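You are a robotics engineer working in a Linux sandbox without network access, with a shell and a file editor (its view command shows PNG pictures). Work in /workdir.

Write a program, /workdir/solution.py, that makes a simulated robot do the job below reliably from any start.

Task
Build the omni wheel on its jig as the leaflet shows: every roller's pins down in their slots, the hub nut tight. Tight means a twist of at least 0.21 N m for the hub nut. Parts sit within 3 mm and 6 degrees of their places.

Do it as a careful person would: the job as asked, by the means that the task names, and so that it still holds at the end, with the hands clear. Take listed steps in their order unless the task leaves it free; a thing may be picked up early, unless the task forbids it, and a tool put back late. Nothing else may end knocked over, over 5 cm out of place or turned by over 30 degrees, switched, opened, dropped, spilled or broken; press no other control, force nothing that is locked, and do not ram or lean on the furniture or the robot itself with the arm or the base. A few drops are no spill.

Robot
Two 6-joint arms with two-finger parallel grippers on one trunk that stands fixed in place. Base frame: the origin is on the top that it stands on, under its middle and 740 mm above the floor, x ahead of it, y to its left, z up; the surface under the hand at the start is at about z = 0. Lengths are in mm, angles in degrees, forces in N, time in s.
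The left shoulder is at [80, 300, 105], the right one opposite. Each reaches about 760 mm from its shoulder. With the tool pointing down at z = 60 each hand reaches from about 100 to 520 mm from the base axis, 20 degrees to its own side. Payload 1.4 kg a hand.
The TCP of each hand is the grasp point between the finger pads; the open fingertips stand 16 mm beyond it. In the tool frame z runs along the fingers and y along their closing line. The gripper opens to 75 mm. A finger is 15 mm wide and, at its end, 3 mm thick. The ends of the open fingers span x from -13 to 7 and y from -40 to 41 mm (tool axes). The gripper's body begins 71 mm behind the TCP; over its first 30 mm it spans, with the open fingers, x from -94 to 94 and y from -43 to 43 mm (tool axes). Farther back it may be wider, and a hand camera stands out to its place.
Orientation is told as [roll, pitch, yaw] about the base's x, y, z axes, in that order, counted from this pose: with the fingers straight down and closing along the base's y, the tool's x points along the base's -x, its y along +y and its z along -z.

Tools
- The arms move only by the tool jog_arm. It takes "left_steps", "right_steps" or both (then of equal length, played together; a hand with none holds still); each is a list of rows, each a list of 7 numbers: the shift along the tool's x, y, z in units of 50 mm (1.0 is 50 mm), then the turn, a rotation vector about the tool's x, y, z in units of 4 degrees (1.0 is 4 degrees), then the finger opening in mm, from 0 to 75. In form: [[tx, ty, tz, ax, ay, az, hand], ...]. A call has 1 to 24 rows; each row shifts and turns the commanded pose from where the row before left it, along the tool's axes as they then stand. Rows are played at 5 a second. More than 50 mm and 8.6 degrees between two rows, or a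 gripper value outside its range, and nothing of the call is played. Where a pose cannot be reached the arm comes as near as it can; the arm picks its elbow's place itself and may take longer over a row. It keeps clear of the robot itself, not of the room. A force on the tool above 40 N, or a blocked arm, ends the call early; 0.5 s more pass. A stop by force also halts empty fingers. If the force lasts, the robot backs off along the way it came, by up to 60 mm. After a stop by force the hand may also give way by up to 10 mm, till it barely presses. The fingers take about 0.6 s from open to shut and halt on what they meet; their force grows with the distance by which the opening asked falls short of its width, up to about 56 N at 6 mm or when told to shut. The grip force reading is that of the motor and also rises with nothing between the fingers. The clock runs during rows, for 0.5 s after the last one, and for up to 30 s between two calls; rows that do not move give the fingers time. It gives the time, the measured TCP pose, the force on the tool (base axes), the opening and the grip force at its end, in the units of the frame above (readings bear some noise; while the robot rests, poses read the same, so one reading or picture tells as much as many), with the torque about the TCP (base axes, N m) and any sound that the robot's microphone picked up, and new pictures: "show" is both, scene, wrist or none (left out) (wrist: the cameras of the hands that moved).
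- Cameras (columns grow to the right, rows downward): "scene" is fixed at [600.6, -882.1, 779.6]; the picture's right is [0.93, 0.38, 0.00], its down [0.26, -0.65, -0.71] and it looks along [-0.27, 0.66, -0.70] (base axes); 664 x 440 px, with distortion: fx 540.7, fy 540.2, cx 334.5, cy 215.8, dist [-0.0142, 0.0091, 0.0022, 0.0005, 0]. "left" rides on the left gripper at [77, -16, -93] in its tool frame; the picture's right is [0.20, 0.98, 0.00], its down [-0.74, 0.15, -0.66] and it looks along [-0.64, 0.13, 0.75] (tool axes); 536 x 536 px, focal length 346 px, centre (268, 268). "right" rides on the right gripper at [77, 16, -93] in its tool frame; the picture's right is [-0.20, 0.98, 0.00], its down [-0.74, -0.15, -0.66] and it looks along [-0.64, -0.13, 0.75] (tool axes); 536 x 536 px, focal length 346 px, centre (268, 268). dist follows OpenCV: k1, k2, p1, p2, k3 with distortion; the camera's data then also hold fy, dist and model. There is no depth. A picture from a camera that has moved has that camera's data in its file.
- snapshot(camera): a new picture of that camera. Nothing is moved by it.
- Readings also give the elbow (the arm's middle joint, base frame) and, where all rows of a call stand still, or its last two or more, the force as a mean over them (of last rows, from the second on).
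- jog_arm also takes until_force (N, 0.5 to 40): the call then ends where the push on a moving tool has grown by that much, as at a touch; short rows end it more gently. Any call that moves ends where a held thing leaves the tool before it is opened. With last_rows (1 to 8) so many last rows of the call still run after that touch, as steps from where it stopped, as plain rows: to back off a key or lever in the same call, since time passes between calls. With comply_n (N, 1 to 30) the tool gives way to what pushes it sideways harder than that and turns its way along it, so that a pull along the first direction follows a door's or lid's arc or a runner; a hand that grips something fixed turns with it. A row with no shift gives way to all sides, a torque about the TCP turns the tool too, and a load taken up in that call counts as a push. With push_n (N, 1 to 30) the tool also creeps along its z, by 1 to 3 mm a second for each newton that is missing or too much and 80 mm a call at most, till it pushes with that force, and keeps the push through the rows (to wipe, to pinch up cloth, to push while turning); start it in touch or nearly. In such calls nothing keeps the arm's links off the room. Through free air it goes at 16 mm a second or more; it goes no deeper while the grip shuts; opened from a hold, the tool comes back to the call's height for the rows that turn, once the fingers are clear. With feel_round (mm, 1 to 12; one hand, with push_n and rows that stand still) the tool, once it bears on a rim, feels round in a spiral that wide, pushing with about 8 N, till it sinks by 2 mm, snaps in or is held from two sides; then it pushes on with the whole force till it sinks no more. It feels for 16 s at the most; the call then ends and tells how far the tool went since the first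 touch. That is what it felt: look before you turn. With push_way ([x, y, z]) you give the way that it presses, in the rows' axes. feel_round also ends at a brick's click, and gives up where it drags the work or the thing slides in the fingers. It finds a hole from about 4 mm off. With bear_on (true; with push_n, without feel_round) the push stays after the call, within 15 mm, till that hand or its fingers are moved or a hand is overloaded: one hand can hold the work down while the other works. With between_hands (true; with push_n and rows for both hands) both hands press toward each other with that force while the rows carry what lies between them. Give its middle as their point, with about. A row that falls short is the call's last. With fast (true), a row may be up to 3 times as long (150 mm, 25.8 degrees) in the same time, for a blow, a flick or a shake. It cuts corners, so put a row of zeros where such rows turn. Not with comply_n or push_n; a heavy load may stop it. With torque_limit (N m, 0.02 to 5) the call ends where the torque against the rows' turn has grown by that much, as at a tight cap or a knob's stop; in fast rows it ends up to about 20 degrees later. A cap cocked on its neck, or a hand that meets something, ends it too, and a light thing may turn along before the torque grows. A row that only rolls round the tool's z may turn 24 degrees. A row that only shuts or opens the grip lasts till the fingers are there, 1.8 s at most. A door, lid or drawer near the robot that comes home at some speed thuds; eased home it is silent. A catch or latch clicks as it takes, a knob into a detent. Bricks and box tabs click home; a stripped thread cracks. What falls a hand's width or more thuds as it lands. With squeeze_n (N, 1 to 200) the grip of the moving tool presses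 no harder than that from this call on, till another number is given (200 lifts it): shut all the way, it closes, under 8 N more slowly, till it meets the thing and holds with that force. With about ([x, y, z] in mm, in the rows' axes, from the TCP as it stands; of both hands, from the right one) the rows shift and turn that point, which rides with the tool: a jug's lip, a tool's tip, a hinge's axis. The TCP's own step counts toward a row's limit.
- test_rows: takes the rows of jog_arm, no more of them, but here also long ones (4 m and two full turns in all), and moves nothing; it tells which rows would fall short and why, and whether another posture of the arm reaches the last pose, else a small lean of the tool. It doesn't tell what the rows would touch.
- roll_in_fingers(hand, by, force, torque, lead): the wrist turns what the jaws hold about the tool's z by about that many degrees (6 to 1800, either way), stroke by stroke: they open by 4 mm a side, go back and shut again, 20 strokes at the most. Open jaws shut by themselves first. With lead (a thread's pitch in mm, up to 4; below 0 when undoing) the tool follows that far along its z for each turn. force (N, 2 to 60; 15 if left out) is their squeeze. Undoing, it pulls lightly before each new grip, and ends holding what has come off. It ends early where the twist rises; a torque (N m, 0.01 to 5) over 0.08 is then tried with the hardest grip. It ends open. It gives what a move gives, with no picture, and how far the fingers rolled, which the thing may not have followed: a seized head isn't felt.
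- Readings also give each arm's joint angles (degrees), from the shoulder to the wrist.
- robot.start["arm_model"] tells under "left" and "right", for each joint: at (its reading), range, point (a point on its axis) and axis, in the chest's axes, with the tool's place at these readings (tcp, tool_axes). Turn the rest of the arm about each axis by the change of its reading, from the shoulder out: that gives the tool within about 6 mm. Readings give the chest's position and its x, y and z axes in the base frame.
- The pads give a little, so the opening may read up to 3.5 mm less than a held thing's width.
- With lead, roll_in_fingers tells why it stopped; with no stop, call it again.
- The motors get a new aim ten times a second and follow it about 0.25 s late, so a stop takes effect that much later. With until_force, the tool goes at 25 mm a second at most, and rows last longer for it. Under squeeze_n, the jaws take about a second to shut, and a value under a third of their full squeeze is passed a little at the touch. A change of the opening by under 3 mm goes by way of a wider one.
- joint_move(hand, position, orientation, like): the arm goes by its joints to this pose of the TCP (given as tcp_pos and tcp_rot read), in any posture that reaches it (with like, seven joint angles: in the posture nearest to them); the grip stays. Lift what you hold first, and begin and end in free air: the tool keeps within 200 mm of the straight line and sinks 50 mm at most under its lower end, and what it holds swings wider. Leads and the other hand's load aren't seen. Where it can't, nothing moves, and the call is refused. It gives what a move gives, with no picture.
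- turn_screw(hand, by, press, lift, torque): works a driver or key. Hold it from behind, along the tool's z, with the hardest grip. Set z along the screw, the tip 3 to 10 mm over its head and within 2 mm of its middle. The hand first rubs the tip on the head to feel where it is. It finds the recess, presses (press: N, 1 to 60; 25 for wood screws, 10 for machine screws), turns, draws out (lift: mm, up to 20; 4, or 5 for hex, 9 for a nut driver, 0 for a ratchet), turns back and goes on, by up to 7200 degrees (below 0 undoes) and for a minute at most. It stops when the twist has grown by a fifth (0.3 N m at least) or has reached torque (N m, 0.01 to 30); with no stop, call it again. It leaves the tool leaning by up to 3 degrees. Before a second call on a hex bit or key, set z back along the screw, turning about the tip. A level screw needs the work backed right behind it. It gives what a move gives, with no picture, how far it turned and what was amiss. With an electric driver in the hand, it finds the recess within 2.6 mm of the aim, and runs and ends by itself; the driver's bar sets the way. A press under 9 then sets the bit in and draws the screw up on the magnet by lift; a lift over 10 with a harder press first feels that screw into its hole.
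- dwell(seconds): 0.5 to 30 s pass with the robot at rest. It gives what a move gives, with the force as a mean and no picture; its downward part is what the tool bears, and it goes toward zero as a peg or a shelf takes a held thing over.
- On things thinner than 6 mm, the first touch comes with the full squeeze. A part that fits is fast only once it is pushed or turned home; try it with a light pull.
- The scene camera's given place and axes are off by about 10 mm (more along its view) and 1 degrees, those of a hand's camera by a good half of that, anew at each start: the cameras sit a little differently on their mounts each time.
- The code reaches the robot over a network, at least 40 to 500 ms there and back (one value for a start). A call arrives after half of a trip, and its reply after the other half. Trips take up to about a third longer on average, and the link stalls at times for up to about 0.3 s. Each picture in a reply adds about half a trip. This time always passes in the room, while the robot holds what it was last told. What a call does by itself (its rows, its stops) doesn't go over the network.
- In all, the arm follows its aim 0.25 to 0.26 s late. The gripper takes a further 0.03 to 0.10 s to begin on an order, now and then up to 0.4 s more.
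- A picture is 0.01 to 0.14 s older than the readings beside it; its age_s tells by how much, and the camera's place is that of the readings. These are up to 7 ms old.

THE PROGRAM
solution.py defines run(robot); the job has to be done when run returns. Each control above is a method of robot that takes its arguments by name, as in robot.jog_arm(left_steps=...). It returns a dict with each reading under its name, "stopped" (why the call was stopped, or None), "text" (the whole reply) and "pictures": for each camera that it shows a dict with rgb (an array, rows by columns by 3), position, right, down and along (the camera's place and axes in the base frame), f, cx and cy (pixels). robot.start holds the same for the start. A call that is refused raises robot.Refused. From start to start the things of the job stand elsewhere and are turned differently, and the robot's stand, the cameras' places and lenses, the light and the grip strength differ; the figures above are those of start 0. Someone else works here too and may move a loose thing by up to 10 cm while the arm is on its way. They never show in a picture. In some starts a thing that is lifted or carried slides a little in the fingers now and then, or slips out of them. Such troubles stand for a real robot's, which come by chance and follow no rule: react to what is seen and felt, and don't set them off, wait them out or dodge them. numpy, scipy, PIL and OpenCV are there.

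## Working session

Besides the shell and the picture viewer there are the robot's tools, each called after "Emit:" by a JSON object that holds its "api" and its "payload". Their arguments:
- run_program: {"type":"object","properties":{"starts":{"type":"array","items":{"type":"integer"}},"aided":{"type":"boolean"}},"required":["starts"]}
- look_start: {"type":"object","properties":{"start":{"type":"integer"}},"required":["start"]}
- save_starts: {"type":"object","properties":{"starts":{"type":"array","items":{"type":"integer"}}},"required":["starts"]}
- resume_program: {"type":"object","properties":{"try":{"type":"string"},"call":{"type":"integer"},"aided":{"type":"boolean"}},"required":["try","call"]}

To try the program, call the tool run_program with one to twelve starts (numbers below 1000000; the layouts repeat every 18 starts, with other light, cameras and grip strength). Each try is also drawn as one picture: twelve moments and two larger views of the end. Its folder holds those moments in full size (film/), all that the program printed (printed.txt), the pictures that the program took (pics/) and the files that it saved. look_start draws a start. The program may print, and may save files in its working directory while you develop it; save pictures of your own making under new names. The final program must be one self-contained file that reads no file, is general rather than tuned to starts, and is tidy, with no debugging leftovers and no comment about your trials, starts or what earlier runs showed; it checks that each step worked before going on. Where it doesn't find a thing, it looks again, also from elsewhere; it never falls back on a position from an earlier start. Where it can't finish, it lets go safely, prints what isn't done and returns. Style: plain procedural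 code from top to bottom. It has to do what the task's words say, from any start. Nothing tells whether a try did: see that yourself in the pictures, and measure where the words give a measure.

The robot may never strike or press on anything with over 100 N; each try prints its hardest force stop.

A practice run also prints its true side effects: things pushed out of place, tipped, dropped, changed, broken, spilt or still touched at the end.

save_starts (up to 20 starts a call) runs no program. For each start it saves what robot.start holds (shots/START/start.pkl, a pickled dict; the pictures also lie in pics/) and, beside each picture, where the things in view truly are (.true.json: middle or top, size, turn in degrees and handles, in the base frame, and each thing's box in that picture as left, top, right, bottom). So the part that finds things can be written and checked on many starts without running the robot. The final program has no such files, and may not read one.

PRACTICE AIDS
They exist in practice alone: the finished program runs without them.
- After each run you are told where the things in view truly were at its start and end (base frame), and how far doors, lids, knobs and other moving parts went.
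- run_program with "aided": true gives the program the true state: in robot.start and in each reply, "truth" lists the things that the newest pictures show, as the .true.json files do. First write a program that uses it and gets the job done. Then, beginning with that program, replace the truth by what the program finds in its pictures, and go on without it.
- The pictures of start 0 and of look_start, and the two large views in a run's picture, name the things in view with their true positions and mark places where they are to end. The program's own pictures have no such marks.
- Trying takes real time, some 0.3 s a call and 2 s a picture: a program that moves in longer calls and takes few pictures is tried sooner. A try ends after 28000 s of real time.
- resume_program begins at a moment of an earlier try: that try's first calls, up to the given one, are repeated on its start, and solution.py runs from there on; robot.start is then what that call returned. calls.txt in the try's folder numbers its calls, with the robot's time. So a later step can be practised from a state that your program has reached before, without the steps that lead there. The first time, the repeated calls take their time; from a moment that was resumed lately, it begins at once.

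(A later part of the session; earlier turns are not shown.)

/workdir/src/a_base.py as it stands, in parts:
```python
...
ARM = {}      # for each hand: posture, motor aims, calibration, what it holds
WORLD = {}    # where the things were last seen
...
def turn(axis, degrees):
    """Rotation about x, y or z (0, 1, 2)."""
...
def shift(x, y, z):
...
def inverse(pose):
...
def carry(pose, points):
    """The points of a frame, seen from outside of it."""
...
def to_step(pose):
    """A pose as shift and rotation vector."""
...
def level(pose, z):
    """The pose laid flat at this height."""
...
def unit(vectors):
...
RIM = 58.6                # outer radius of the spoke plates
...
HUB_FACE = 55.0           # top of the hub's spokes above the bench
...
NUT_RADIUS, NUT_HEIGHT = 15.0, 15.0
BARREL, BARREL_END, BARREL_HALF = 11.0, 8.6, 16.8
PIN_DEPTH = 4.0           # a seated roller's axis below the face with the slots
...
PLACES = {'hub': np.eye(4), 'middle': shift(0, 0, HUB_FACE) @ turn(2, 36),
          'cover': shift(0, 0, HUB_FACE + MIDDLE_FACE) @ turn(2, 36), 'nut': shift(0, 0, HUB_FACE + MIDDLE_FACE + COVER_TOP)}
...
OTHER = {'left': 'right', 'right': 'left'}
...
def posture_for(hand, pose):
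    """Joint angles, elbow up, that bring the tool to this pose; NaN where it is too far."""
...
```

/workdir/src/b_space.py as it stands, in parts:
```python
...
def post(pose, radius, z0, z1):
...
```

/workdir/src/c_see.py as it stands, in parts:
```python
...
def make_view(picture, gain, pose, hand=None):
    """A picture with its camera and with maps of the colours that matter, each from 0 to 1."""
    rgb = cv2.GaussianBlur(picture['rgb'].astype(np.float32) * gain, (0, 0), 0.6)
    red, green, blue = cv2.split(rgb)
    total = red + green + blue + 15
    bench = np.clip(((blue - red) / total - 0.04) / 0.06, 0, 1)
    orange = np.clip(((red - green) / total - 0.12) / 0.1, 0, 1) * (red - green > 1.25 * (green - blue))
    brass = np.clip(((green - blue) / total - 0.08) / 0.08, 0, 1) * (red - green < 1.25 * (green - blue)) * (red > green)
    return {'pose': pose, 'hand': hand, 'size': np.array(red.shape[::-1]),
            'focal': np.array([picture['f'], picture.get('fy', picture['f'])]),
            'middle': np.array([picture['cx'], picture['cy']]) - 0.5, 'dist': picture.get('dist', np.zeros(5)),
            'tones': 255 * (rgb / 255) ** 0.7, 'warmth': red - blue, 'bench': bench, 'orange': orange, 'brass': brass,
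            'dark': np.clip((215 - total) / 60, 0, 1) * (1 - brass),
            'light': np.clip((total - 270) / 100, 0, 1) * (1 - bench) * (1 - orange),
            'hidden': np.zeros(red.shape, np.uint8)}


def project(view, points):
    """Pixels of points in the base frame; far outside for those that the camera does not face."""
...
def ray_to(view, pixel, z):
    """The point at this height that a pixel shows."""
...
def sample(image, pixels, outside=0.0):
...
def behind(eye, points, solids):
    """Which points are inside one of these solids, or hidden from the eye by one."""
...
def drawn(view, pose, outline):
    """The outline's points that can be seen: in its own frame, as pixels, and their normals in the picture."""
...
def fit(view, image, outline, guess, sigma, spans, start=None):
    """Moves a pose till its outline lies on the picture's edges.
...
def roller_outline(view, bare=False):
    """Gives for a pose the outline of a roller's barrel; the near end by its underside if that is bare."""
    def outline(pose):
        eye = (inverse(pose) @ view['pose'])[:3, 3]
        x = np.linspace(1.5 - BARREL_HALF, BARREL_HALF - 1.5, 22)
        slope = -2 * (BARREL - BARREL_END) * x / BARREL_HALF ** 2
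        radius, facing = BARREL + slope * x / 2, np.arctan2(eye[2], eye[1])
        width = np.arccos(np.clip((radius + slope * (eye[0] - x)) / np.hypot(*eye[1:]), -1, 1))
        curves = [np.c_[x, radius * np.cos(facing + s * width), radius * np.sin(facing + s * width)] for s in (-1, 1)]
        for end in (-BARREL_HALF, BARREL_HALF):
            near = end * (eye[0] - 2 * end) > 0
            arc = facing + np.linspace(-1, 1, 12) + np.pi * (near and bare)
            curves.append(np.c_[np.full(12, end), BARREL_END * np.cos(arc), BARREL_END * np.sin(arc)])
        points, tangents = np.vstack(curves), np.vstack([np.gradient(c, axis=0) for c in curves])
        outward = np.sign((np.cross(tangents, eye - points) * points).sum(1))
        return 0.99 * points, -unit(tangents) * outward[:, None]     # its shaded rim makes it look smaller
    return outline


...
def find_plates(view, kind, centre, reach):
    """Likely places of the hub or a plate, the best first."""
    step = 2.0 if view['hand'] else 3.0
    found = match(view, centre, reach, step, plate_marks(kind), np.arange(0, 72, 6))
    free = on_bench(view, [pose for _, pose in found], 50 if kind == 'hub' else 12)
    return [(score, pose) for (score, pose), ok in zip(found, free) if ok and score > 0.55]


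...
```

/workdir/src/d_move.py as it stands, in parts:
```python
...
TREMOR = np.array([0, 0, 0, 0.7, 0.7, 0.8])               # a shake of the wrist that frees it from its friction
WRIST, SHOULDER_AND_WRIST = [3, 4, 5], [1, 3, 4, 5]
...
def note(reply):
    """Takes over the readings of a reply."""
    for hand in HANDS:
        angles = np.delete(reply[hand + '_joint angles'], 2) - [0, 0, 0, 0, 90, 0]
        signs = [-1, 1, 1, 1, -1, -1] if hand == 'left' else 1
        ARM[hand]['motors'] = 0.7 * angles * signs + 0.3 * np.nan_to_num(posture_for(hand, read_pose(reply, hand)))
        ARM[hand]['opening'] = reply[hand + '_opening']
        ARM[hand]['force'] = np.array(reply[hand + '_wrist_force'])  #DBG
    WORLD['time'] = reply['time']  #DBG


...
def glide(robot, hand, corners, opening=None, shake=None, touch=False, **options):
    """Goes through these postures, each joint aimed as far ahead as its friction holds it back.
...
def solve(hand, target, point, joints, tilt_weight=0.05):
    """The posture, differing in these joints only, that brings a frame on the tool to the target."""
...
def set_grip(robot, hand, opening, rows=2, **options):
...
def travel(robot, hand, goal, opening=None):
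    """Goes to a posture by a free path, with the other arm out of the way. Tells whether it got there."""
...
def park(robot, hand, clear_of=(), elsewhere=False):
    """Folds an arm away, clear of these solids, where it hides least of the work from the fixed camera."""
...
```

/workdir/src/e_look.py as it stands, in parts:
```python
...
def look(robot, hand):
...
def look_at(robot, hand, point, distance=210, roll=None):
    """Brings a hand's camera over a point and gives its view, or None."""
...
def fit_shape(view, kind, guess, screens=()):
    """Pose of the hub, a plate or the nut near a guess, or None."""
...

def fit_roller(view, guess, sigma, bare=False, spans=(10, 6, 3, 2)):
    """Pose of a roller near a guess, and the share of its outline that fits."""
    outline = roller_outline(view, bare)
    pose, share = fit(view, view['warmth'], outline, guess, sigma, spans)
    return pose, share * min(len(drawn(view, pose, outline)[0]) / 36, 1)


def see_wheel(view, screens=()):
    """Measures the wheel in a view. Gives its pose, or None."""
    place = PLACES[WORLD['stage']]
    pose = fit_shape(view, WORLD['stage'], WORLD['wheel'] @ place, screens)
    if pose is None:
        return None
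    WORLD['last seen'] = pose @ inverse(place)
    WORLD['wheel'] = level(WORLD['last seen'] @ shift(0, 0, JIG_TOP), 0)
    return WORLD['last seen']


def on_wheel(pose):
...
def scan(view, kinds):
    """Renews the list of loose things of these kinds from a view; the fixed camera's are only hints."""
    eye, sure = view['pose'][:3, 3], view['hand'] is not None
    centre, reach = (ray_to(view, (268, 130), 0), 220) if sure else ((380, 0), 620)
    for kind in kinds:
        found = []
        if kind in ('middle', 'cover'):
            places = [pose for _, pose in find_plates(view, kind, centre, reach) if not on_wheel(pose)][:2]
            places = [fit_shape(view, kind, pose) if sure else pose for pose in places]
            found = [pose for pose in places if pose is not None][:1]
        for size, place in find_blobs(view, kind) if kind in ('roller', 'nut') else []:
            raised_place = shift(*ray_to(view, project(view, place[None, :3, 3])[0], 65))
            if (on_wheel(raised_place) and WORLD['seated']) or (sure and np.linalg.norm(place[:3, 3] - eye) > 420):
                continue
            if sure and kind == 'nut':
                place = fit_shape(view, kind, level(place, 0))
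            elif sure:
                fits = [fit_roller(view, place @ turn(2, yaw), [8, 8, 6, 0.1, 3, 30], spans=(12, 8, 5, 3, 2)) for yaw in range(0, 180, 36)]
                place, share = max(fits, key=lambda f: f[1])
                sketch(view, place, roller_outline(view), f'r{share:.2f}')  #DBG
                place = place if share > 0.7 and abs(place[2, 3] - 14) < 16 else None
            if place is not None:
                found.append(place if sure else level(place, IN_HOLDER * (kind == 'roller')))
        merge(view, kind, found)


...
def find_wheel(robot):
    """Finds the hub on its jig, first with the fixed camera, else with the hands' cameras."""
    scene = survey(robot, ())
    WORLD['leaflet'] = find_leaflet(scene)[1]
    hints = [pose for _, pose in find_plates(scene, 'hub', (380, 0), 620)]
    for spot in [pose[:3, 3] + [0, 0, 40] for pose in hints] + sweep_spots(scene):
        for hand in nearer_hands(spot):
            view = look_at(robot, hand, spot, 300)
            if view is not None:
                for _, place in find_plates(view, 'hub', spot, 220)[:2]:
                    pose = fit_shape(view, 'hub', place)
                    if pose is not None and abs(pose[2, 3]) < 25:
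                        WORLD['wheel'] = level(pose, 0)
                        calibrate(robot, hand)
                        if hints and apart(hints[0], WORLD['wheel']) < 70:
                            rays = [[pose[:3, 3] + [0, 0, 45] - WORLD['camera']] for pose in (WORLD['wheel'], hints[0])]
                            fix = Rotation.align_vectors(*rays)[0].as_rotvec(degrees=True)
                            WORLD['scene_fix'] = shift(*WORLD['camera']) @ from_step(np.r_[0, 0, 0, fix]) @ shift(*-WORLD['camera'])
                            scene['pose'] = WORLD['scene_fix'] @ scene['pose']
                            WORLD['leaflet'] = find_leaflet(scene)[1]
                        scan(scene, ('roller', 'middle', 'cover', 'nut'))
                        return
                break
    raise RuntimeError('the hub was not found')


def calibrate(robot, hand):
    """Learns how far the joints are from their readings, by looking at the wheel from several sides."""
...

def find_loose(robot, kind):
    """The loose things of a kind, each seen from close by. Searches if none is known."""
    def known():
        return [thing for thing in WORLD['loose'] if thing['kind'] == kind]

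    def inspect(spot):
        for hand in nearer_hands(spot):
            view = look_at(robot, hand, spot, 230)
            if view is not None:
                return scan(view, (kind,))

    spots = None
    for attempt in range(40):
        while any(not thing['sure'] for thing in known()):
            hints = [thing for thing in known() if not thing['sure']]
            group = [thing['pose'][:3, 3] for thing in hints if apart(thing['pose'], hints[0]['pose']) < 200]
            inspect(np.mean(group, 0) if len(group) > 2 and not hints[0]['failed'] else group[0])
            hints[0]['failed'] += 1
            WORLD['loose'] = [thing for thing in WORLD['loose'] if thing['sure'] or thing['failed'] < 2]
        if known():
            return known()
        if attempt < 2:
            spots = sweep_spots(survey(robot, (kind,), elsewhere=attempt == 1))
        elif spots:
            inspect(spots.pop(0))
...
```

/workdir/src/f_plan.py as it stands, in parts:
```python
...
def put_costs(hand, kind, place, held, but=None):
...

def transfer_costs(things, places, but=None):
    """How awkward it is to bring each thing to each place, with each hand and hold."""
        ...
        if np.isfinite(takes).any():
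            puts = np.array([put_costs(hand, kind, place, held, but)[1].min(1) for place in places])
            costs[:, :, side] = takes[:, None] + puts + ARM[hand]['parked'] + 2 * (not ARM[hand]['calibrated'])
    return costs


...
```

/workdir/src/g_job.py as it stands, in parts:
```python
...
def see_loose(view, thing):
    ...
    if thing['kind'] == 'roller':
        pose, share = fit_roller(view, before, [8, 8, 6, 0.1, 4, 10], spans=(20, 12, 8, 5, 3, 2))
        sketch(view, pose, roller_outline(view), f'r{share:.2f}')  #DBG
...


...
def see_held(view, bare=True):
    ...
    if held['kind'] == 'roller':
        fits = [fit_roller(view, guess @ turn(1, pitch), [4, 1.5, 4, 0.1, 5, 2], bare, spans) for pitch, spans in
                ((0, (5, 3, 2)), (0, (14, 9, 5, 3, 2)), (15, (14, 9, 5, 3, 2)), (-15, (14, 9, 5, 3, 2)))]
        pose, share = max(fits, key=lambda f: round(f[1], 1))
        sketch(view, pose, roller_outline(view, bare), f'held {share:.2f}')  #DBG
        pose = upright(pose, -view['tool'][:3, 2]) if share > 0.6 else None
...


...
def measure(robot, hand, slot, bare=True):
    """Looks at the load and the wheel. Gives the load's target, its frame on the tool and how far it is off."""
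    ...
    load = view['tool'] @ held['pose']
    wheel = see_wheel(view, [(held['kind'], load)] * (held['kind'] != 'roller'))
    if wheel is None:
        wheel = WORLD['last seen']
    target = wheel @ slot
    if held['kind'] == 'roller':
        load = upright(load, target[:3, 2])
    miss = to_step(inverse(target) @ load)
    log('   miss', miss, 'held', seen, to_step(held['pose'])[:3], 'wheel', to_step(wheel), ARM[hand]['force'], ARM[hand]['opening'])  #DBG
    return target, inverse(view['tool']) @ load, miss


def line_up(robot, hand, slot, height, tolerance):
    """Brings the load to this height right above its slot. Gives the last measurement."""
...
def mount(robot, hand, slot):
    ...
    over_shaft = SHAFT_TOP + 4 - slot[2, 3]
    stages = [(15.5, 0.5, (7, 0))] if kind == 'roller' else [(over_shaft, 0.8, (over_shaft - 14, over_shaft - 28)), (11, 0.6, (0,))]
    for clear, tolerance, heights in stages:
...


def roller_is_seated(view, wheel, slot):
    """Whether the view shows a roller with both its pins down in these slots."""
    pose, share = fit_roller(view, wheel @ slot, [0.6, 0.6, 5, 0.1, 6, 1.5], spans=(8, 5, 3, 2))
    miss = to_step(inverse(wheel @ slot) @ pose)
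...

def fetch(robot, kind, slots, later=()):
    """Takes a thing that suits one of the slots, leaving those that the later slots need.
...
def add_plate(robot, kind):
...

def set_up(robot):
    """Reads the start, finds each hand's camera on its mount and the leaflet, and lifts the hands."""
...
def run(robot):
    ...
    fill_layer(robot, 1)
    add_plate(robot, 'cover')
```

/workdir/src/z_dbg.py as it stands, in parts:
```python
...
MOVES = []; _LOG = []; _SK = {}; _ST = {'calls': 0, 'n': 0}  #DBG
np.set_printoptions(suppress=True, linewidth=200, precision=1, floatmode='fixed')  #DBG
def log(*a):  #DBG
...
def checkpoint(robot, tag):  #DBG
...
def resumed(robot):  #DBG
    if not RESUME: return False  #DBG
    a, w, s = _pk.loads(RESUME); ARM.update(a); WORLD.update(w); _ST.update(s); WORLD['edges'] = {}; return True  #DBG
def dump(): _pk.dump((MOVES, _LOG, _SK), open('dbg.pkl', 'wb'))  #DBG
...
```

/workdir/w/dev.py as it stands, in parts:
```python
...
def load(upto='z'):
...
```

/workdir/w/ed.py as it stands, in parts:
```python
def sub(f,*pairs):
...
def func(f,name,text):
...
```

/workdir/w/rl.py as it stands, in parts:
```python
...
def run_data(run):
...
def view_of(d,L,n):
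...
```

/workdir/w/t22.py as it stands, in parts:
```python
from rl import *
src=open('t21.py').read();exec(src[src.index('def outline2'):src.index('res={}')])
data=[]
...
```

```bash
cd /workdir/w; sed -i "s#open('t21.py')#open('/workdir/w/t21.py')#" t22.py; sed -i 's/linewidth=200, precision=1/linewidth=200, precision=int(_os.environ.get("PR",1))/' ../src/z_dbg.py; PR=2 python3 t22.py 2>&1 | sed 's/  */ /g'
```

```text
16.8 8.6 11 res 0.097 rms [0.36 0.08 0.43 0.30 0.09] bare-sunk [ 0.54 -0.64 -0.33] gap x 0.11 0.42 z low [0.72 1.32 2.37] pitch 0.2
16.8 8.4 11 res 0.135 rms [0.31 0.09 0.40 0.29 0.09] bare-sunk [ 0.49 -0.60 -0.27] gap x -0.59 0.45 z low [1.77 2.25 3.24] pitch 0.7
16.8 8.2 11 res 0.175 rms [0.28 0.08 0.36 0.27 0.12] bare-sunk [ 0.40 -0.51 -0.21] gap x -1.17 0.51 z low [2.64 3.06 3.74] pitch 1.0
16.6 8.3 10.9 res 0.135 rms [0.26 0.08 0.33 0.25 0.10] bare-sunk [ 0.37 -0.47 -0.20] gap x -1.3 0.49 z low [2.67 3.11 3.69] pitch 0.4
16.5 8.3 11 res 0.123 rms [0.20 0.07 0.27 0.22 0.10] bare-sunk [ 0.09 -0.19 0.05] gap x -1.14 0.49 z low [2.46 2.89 3.54] pitch -0.2
16.5 8.1 11 res 0.169 rms [0.21 0.07 0.26 0.23 0.13] bare-sunk [ 0.02 -0.12 0.10] gap x -1.77 0.51 z low [3.37 3.81 4.49] pitch 0.4
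16.5 8.3 10.8 res 0.13 rms [0.29 0.08 0.37 0.27 0.09] bare-sunk [ 0.44 -0.55 -0.24] gap x -1.64 0.5 z low [3.06 3.43 3.94] pitch 0.3
```

```bash
cd /workdir/w; sed -i 's/^for HALF,END,R in .*/for HALF,END,R in ((16.5,8.5,11),(16.5,8.6,11),(16.5,8.7,11),(16.65,8.7,11),(16.65,8.7,11.1),(16.8,8.8,11.2),(16.65,8.6,11.15)):/' t22.py; PR=2 python3 t22.py 2>&1 | sed 's/  */ /g'
```

```text
16.5 8.5 11 res 0.086 rms [0.18 0.06 0.24 0.20 0.09] bare-sunk [ 0.18 -0.28 -0.02] gap x -0.53 0.39 z low [1.52 2.10 3.19] pitch -0.4
16.5 8.6 11 res 0.077 rms [0.18 0.06 0.24 0.20 0.09] bare-sunk [ 0.18 -0.28 -0.03] gap x -0.16 0.42 z low [1.06 1.67 2.86] pitch -0.7
16.5 8.7 11 res 0.078 rms [0.20 0.07 0.27 0.21 0.09] bare-sunk [ 0.21 -0.31 -0.04] gap x 0.18 0.5 z low [0.69 1.17 2.35] pitch -1.0
16.65 8.7 11 res 0.077 rms [0.27 0.07 0.34 0.25 0.09] bare-sunk [ 0.40 -0.51 -0.20] gap x 0.32 0.49 z low [0.47 1.01 2.11] pitch -0.6
16.65 8.7 11.1 res 0.075 rms [0.19 0.06 0.25 0.20 0.09] bare-sunk [ 0.20 -0.30 -0.03] gap x 0.61 0.46 z low [0.17 0.79 1.81] pitch -0.8
16.8 8.8 11.2 res 0.075 rms [0.30 0.10 0.40 0.29 0.10] bare-sunk [ 0.29 -0.42 -0.12] gap x 1.26 0.71 z low [-0.75 -0.18 1.46] pitch -0.7
16.65 8.6 11.15 res 0.083 rms [0.18 0.06 0.25 0.20 0.09] bare-sunk [ 0.12 -0.22 0.04] gap x 0.36 0.43 z low [0.40 1.08 2.26] pitch -0.6
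```

```bash
cd /workdir/w; tail -2 ../runs/011_start0/calls.txt; grep -n "^38[5-7] " ../runs/011_start0/calls.txt; python3 - <<'E'
from ed import *
sub('a_base.py',"11.0, 8.6, 16.8","11.0, 8.65, 16.5")
sub('c_see.py','''    """Gives for a pose the outline of a roller's barrel; the near end by its underside if that is bare."""''',
'''    """Gives for a pose the outline of a roller's barrel; of a bare one also the underside of its near end."""''',
'''        for end in (-BARREL_HALF, BARREL_HALF):
            near = end * (eye[0] - 2 * end) > 0
            arc = facing + np.linspace(-1, 1, 12) + np.pi * (near and bare)
            curves.append(np.c_[np.full(12, end), BARREL_END * np.cos(arc), BARREL_END * np.sin(arc)])
''','''        for end, side in [(-1, 0), (1, 0)] + [(np.sign(eye[0]), np.pi)] * bool(bare and abs(eye[0]) > 2 * BARREL_HALF):
            arc = facing + side + np.linspace(-1.1, 1.1, 14)
            curves.append(np.c_[np.full(14, end * BARREL_HALF), BARREL_END * np.cos(arc), BARREL_END * np.sin(arc)])
''',"return 0.99 * points, -unit(tangents) * outward[:, None]     # its shaded rim makes it look smaller","return points, -unit(tangents) * outward[:, None]",
"""    return {'pose': pose, 'hand': hand,""","""    shade = total / np.median(total[bench > 0.9]) if (bench > 0.9).mean() > 0.05 else total / 330
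    return {'pose': pose, 'hand': hand,""",
"""np.clip((215 - total) / 60, 0, 1) * (1 - brass)""","""np.clip((0.75 - shade) / 0.2, 0, 1) * (1 - brass)""",
"""np.clip((total - 270) / 100, 0, 1)""","""np.clip((shade - 0.8) / 0.3, 0, 1)""",
"if ok and score > 0.55]","if ok and score > (0.35 if view['hand'] else 0.55)]")
func('e_look.py','fit_roller','''
def fit_roller(view, guess, sigma, spans, bare=False):
    """Pose of a roller near a guess, and how well it fits. It is first drawn in by its colour, over these spans."""
    outline = roller_outline(view, bare)
    rough, _ = fit(view, view['warmth'], outline, guess, sigma, spans)
    pose, share = fit(view, view['tones'], outline, guess, sigma, (3, 2, 2), rough)
    orange = sample(view['orange'], project(view, carry(pose, np.outer(np.arange(-8, 9, 2), [1, 0, 0])))).mean()
    return pose, share * min(len(drawn(view, pose, outline)[0]) / 40, 1) * min(2 * orange, 1)
''')
sub('e_look.py',"[8, 8, 6, 0.1, 3, 30], spans=(12, 8, 5, 3, 2))","[8, 8, 6, 0.1, 3, 30], (12, 8, 5, 3))",
"""            raised_place = shift(*ray_to(view, project(view, place[None, :3, 3])[0], 65))
            if (on_wheel(raised_place) and WORLD['seated']) or (sure and np.linalg.norm(place[:3, 3] - eye) > 420):
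""","""            part_of_wheel = WORLD['seated'] and behind(eye, place[None, :3, 3], [post(WORLD['wheel'], RIM + 4, 38, 90)])[0]
            if part_of_wheel or (sure and np.linalg.norm(place[:3, 3] - eye) > 420):
""",
"    WORLD['last seen'] = pose @ inverse(place)\n","    WORLD['last seen'], WORLD['seen by'] = pose @ inverse(place), view['hand']\n",
'''def find_loose(''','''def prepare(robot, hand):
    """Makes sure that this hand is calibrated and that the wheel's place is as its own camera sees it."""
    calibrate(robot, hand)
    if WORLD['seen by'] != hand:
        view = look_at(robot, hand, WORLD['wheel'][:3, 3] + [0, 0, HUB_FACE], 190)
        if view is not None:
            see_wheel(view)
    park(robot, OTHER[hand])


def find_loose(''')
sub('g_job.py',"[8, 8, 6, 0.1, 4, 10], spans=(20, 12, 8, 5, 3, 2))","[8, 8, 6, 0.1, 4, 10], (20, 12, 8, 5, 3))",
"""        fits = [fit_roller(view, guess @ turn(1, pitch), [4, 1.5, 4, 0.1, 5, 2], bare, spans) for pitch, spans in
                ((0, (5, 3, 2)), (0, (14, 9, 5, 3, 2)), (15, (14, 9, 5, 3, 2)), (-15, (14, 9, 5, 3, 2)))]
        pose, share = max(fits, key=lambda f: round(f[1], 1))
""","""        pose, share = fit_roller(view, guess, [2, 1, 2, 0.1, 2, 2], (), bare)
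        if share < 0.85:
            fits = [fit_roller(view, guess @ turn(1, pitch), [4, 1.5, 4, 0.1, 6, 2], (14, 9, 5, 3), bare) for pitch in (0, 15, -15)]
            pose, share = max([(pose, share + 0.05)] + fits, key=lambda f: f[1])
""",
"[0.6, 0.6, 5, 0.1, 6, 1.5], spans=(8, 5, 3, 2))","[0.6, 0.6, 5, 0.1, 6, 1.5], (8, 5, 3))",
"""    wheel = see_wheel(view, [(held['kind'], load)] * (held['kind'] != 'roller'))
    if wheel is None:
        wheel = WORLD['last seen']
    target = wheel @ slot
""","""    if held['kind'] in ('roller', 'nut') or load[2, 3] > slot[2, 3] + 22:     # lower down a plate hides the wheel
        see_wheel(view, [(held['kind'], load)] * (held['kind'] != 'roller'))
    target = WORLD['last seen'] @ slot
""","to_step(wheel), ARM[hand]['force']","to_step(WORLD['last seen']), ARM[hand]['force']",
"    calibrate(robot, hand)\n    park(robot, OTHER[hand])\n","    prepare(robot, hand)\n",
"(over_shaft - 14, over_shaft - 28))","(over_shaft - 14, over_shaft - 28)[:1 + (kind == 'middle')])",
"    add_plate(robot, 'cover')\n","    add_plate(robot, 'cover')\n    add_nut(robot)\n",
"def set_up(robot):",'''def add_nut(robot):
    checkpoint(robot, 'nut')  #DBG
    fetched = None
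    while not fetched:
        fetched = fetch(robot, 'nut', [PLACES['nut']])
    hand = fetched[0]
    arm, slot = ARM[hand], PLACES['nut']
    checkpoint(robot, 'nutheld')  #DBG
    cost = put_costs(hand, 'nut', WORLD['wheel'] @ slot, arm['held']['pose'][None])[1][0]
    first, span = longest_sweep(cost)
    log('sweep', first, span, cost)  #DBG
    slot = slot @ turn(2, first)
    travel(robot, hand, posture_for(hand, WORLD['wheel'] @ slot @ shift(0, 0, 24.5) @ inverse(arm['held']['pose'])))
    target, point, miss = line_up(robot, hand, slot, 21.5, 0.4)
    for h in (18, 16, 14):
        glide(robot, hand, [solve(hand, target @ shift(0, 0, h), point, SHOULDER_AND_WRIST)], shake=TREMOR, touch=True)
        target, point, miss = measure(robot, hand, slot)
    span = min(span, 180)
    for n in range(5):
        base = level(target, target[2, 3] + miss[2])
        way = posture_for(hand, base @ shift(0, 0, -2.5) @ turn(2, -np.linspace(0, span, int(span / 7))) @ inverse(point))
        glide(robot, hand, list(way), touch=True)
        log('turned', n, arm['torque'])  #DBG
        measure(robot, hand, slot @ turn(2, -span))
        set_grip(robot, hand, 42, 3)
        way = posture_for(hand, base @ turn(2, -np.linspace(span, 0, int(span / 7))) @ inverse(point))
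        glide(robot, hand, list(way))
        view = look(robot, hand)
        wheel = see_wheel(view)
        nut = fit_shape(view, 'nut', base)
        log('free', None if nut is None else to_step(inverse(wheel @ slot) @ nut))  #DBG
        set_grip(robot, hand, 0)
        target, point, miss = measure(robot, hand, slot)


def set_up(robot):''')
sub('f_plan.py',"def transfer_costs(",'''def longest_sweep(costs):
    """The yaw at which the longest clockwise turn of the nut begins, and its length, given a cost for each yaw."""
    easy = np.tile(costs[::-1] < 12, 2)
    runs = [np.argmin(np.r_[easy[k:k + len(costs)], False]) for k in range(len(costs))]
    step = 360 / len(costs)
    return 360 - step * (np.argmax(runs) + 1), step * max(max(runs) - 1, 0)


def transfer_costs(''',
"""            puts = np.array([put_costs(hand, kind, place, held, but)[1].min(1) for place in places])
""","""            each = [put_costs(hand, kind, place, held, but)[1] for place in places]
            puts = np.array([cost.min(1) for cost in each])
            if kind == 'nut' and on_wheel(places[0]):
                puts += [max(170 - longest_sweep(cost)[1], 0) / 6 for cost in each[0]]
""")
sub('d_move.py',"        ARM[hand]['force'] =","        ARM[hand]['torque'] = 100 * np.array(reply[hand + '_torque'])  #DBG\n        ARM[hand]['force'] =")
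sub('z_dbg.py',"WORLD['edges'] = {}; return True","WORLD['edges'] = {}; WORLD.setdefault('seen by', None); return True")
E
cat t16.py | head -30; python3 - <<'E'
from rl import *
for run,n,k in (('011:0',165,'cover'),('011:0',166,'cover'),('008:0',64,'middle'),('008:0',69,'middle'),('008:0',2,'hub'),('008:3',2,'hub'),('008:11',2,'hub'),('008:1',2,'hub')):
    d,L,S=run_data(run);v=view_of(d,L,n);c=ray_to(v,(268,130),0) if v['hand'] else (380,0)
    print(run,n,k,[(round(float(s),2),p[:2,3].round()) for s,p in find_plates(v,k,c,220 if v['hand'] else 620)])
E
```

```text
472 863.7 s jog_arm
473 863.9 s snapshot
385:385 638.1 s jog_arm
386:386 638.3 s snapshot
387:387 644.2 s jog_arm
from dev import *
globals().update(load('c'))
ims=[]
for s in range(36):
    st=start(s);WORLD.update(leaflet=None,edges={})
    o=f'{s:2d}'
    for h in HANDS:
        tool=shift(*st[h+'_tcp_pos']);tool[:3,:3]=Rotation.from_euler('xyz',st[h+'_tcp_rot'],degrees=True).as_matrix();tool=tool@DOWN
        ARM[h]=dict(offset=np.zeros(6),motors=posture_for(h,tool),held=None,opening=st[h+'_opening'])
        p=st['pictures'][h];v=make_view(p,colour_gain(p),camera_pose(p));t=time.time();eye,sh=find_eye(v,tool,st[h+'_opening']);o+=f' {sh:.2f}'
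    p=st['pictures']['scene'];WORLD.update(gain=colour_gain(p),scene_fix=np.eye(4));v=scene_view(p);t=time.time();ims.append(np.uint8(v['tones'][...,::-1].clip(0,255)*(1-.5*v['hidden'][...,None])))
    sc,L=find_leaflet(v);WORLD['leaflet']=L;T=truth(s)
    tl=[x for x in T if x['name']=='leaflet']
    o+=f' leaf {sc:.2f} '
    if tl:
        E=inverse(shift(*tl[0]['centre'][:2],0)@turn(2,tl[0]['yaw'])@shift(0,-96.5,0))@L;o+=f'{E[:2,3].round()} {heading(E):.0f}'
    else: o+=f'? {L[:2,3]} {heading(L):.0f}'
    for kind,name in(('hub','wheel hub'),('middle','middle spoke plate'),('cover','cover plate')):
        f=find_plates(v,kind,(380,0),600);c=[x for x in T if x['name']==name][0]['centre']
        o+=f' {kind[:3]} '+','.join(f'{a:.2f}@{np.hypot(*(b[:2,3]-c[:2])):.0f}' for a,b in f[:2])
    c=[x for x in T if x['name']=='hub nut'][0]['centre'];o+=' nut '+','.join(f'{a:.2f}@{np.hypot(*(b[:2,3]-c[:2])):.0f}' for a,b in find_blobs(v,'nut'))
    R=np.array([x['centre'][:2] for x in T if x['name']=='roller']);d=[np.linalg.norm(R-b[:2,3],axis=1).min() for a,b in find_blobs(v,'roller')]
    print(o,'rol',len(d),round(max(d+[0])),f'{time.time()-t:.1f}s')
mont([ims[k] for k in (0,1,2,9,12,21)],3)
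011:0 165 cover [(0.86, array([ 583.0, -186.0])), (0.39, array([ 533.0, -178.0]))]
011:0 166 cover [(0.96, array([ 581.0, -183.0]))]
008:0 64 middle [(0.78, array([311.0,  -8.0]))]
008:0 69 middle [(0.6, array([318.0,  -7.0]))]
008:0 2 hub [(0.8, array([ 419.0, -152.0]))]
008:3 2 hub [(0.74, array([402.0,  95.0]))]
008:11 2 hub [(0.83, array([394.0, -92.0])), (0.41, array([ 552.0, -202.0]))]
008:1 2 hub [(0.89, array([ 326.0, -200.0]))]
```

```bash
cd /workdir; ls; ls w runs; wc -l src/*.py
```

```text
pics
runs
shots
solution.py
src
start0
w
runs:
002_start0
003_start0
005_start0
006_start0
006_start18
007_start0
008_start0
008_start1
008_start11
008_start3
009_start0
010_start1
011_start0

w:
a.png
allfit.pkl
build.py
dev.py
dyn.pkl
ed.py
fake.py
fing.pkl
fit0.py
hubfit.pkl
kin.py
m0.png
m1.png
m2.png
mont.py
mv.py
plot.py
rl.py
sc.py
show.py
t1.py
t10.py
t11.py
t12.py
t13.py
t14.py
t15.py
t16.py
t17.py
t18.py
t19.py
t2.py
t20.py
t21.py
t22.py
t3.py
t4.py
t5.py
t6.py
t7.py
t8.py
t9.py
tab.py
x1.py
x2.py
x3.py
xlib.py
xlib2.py
zoom.py
  193 src/a_base.py
  188 src/b_space.py
  365 src/c_see.py
  154 src/d_move.py
  225 src/e_look.py
  119 src/f_plan.py
  326 src/g_job.py
   39 src/z_dbg.py
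 1609 total
```

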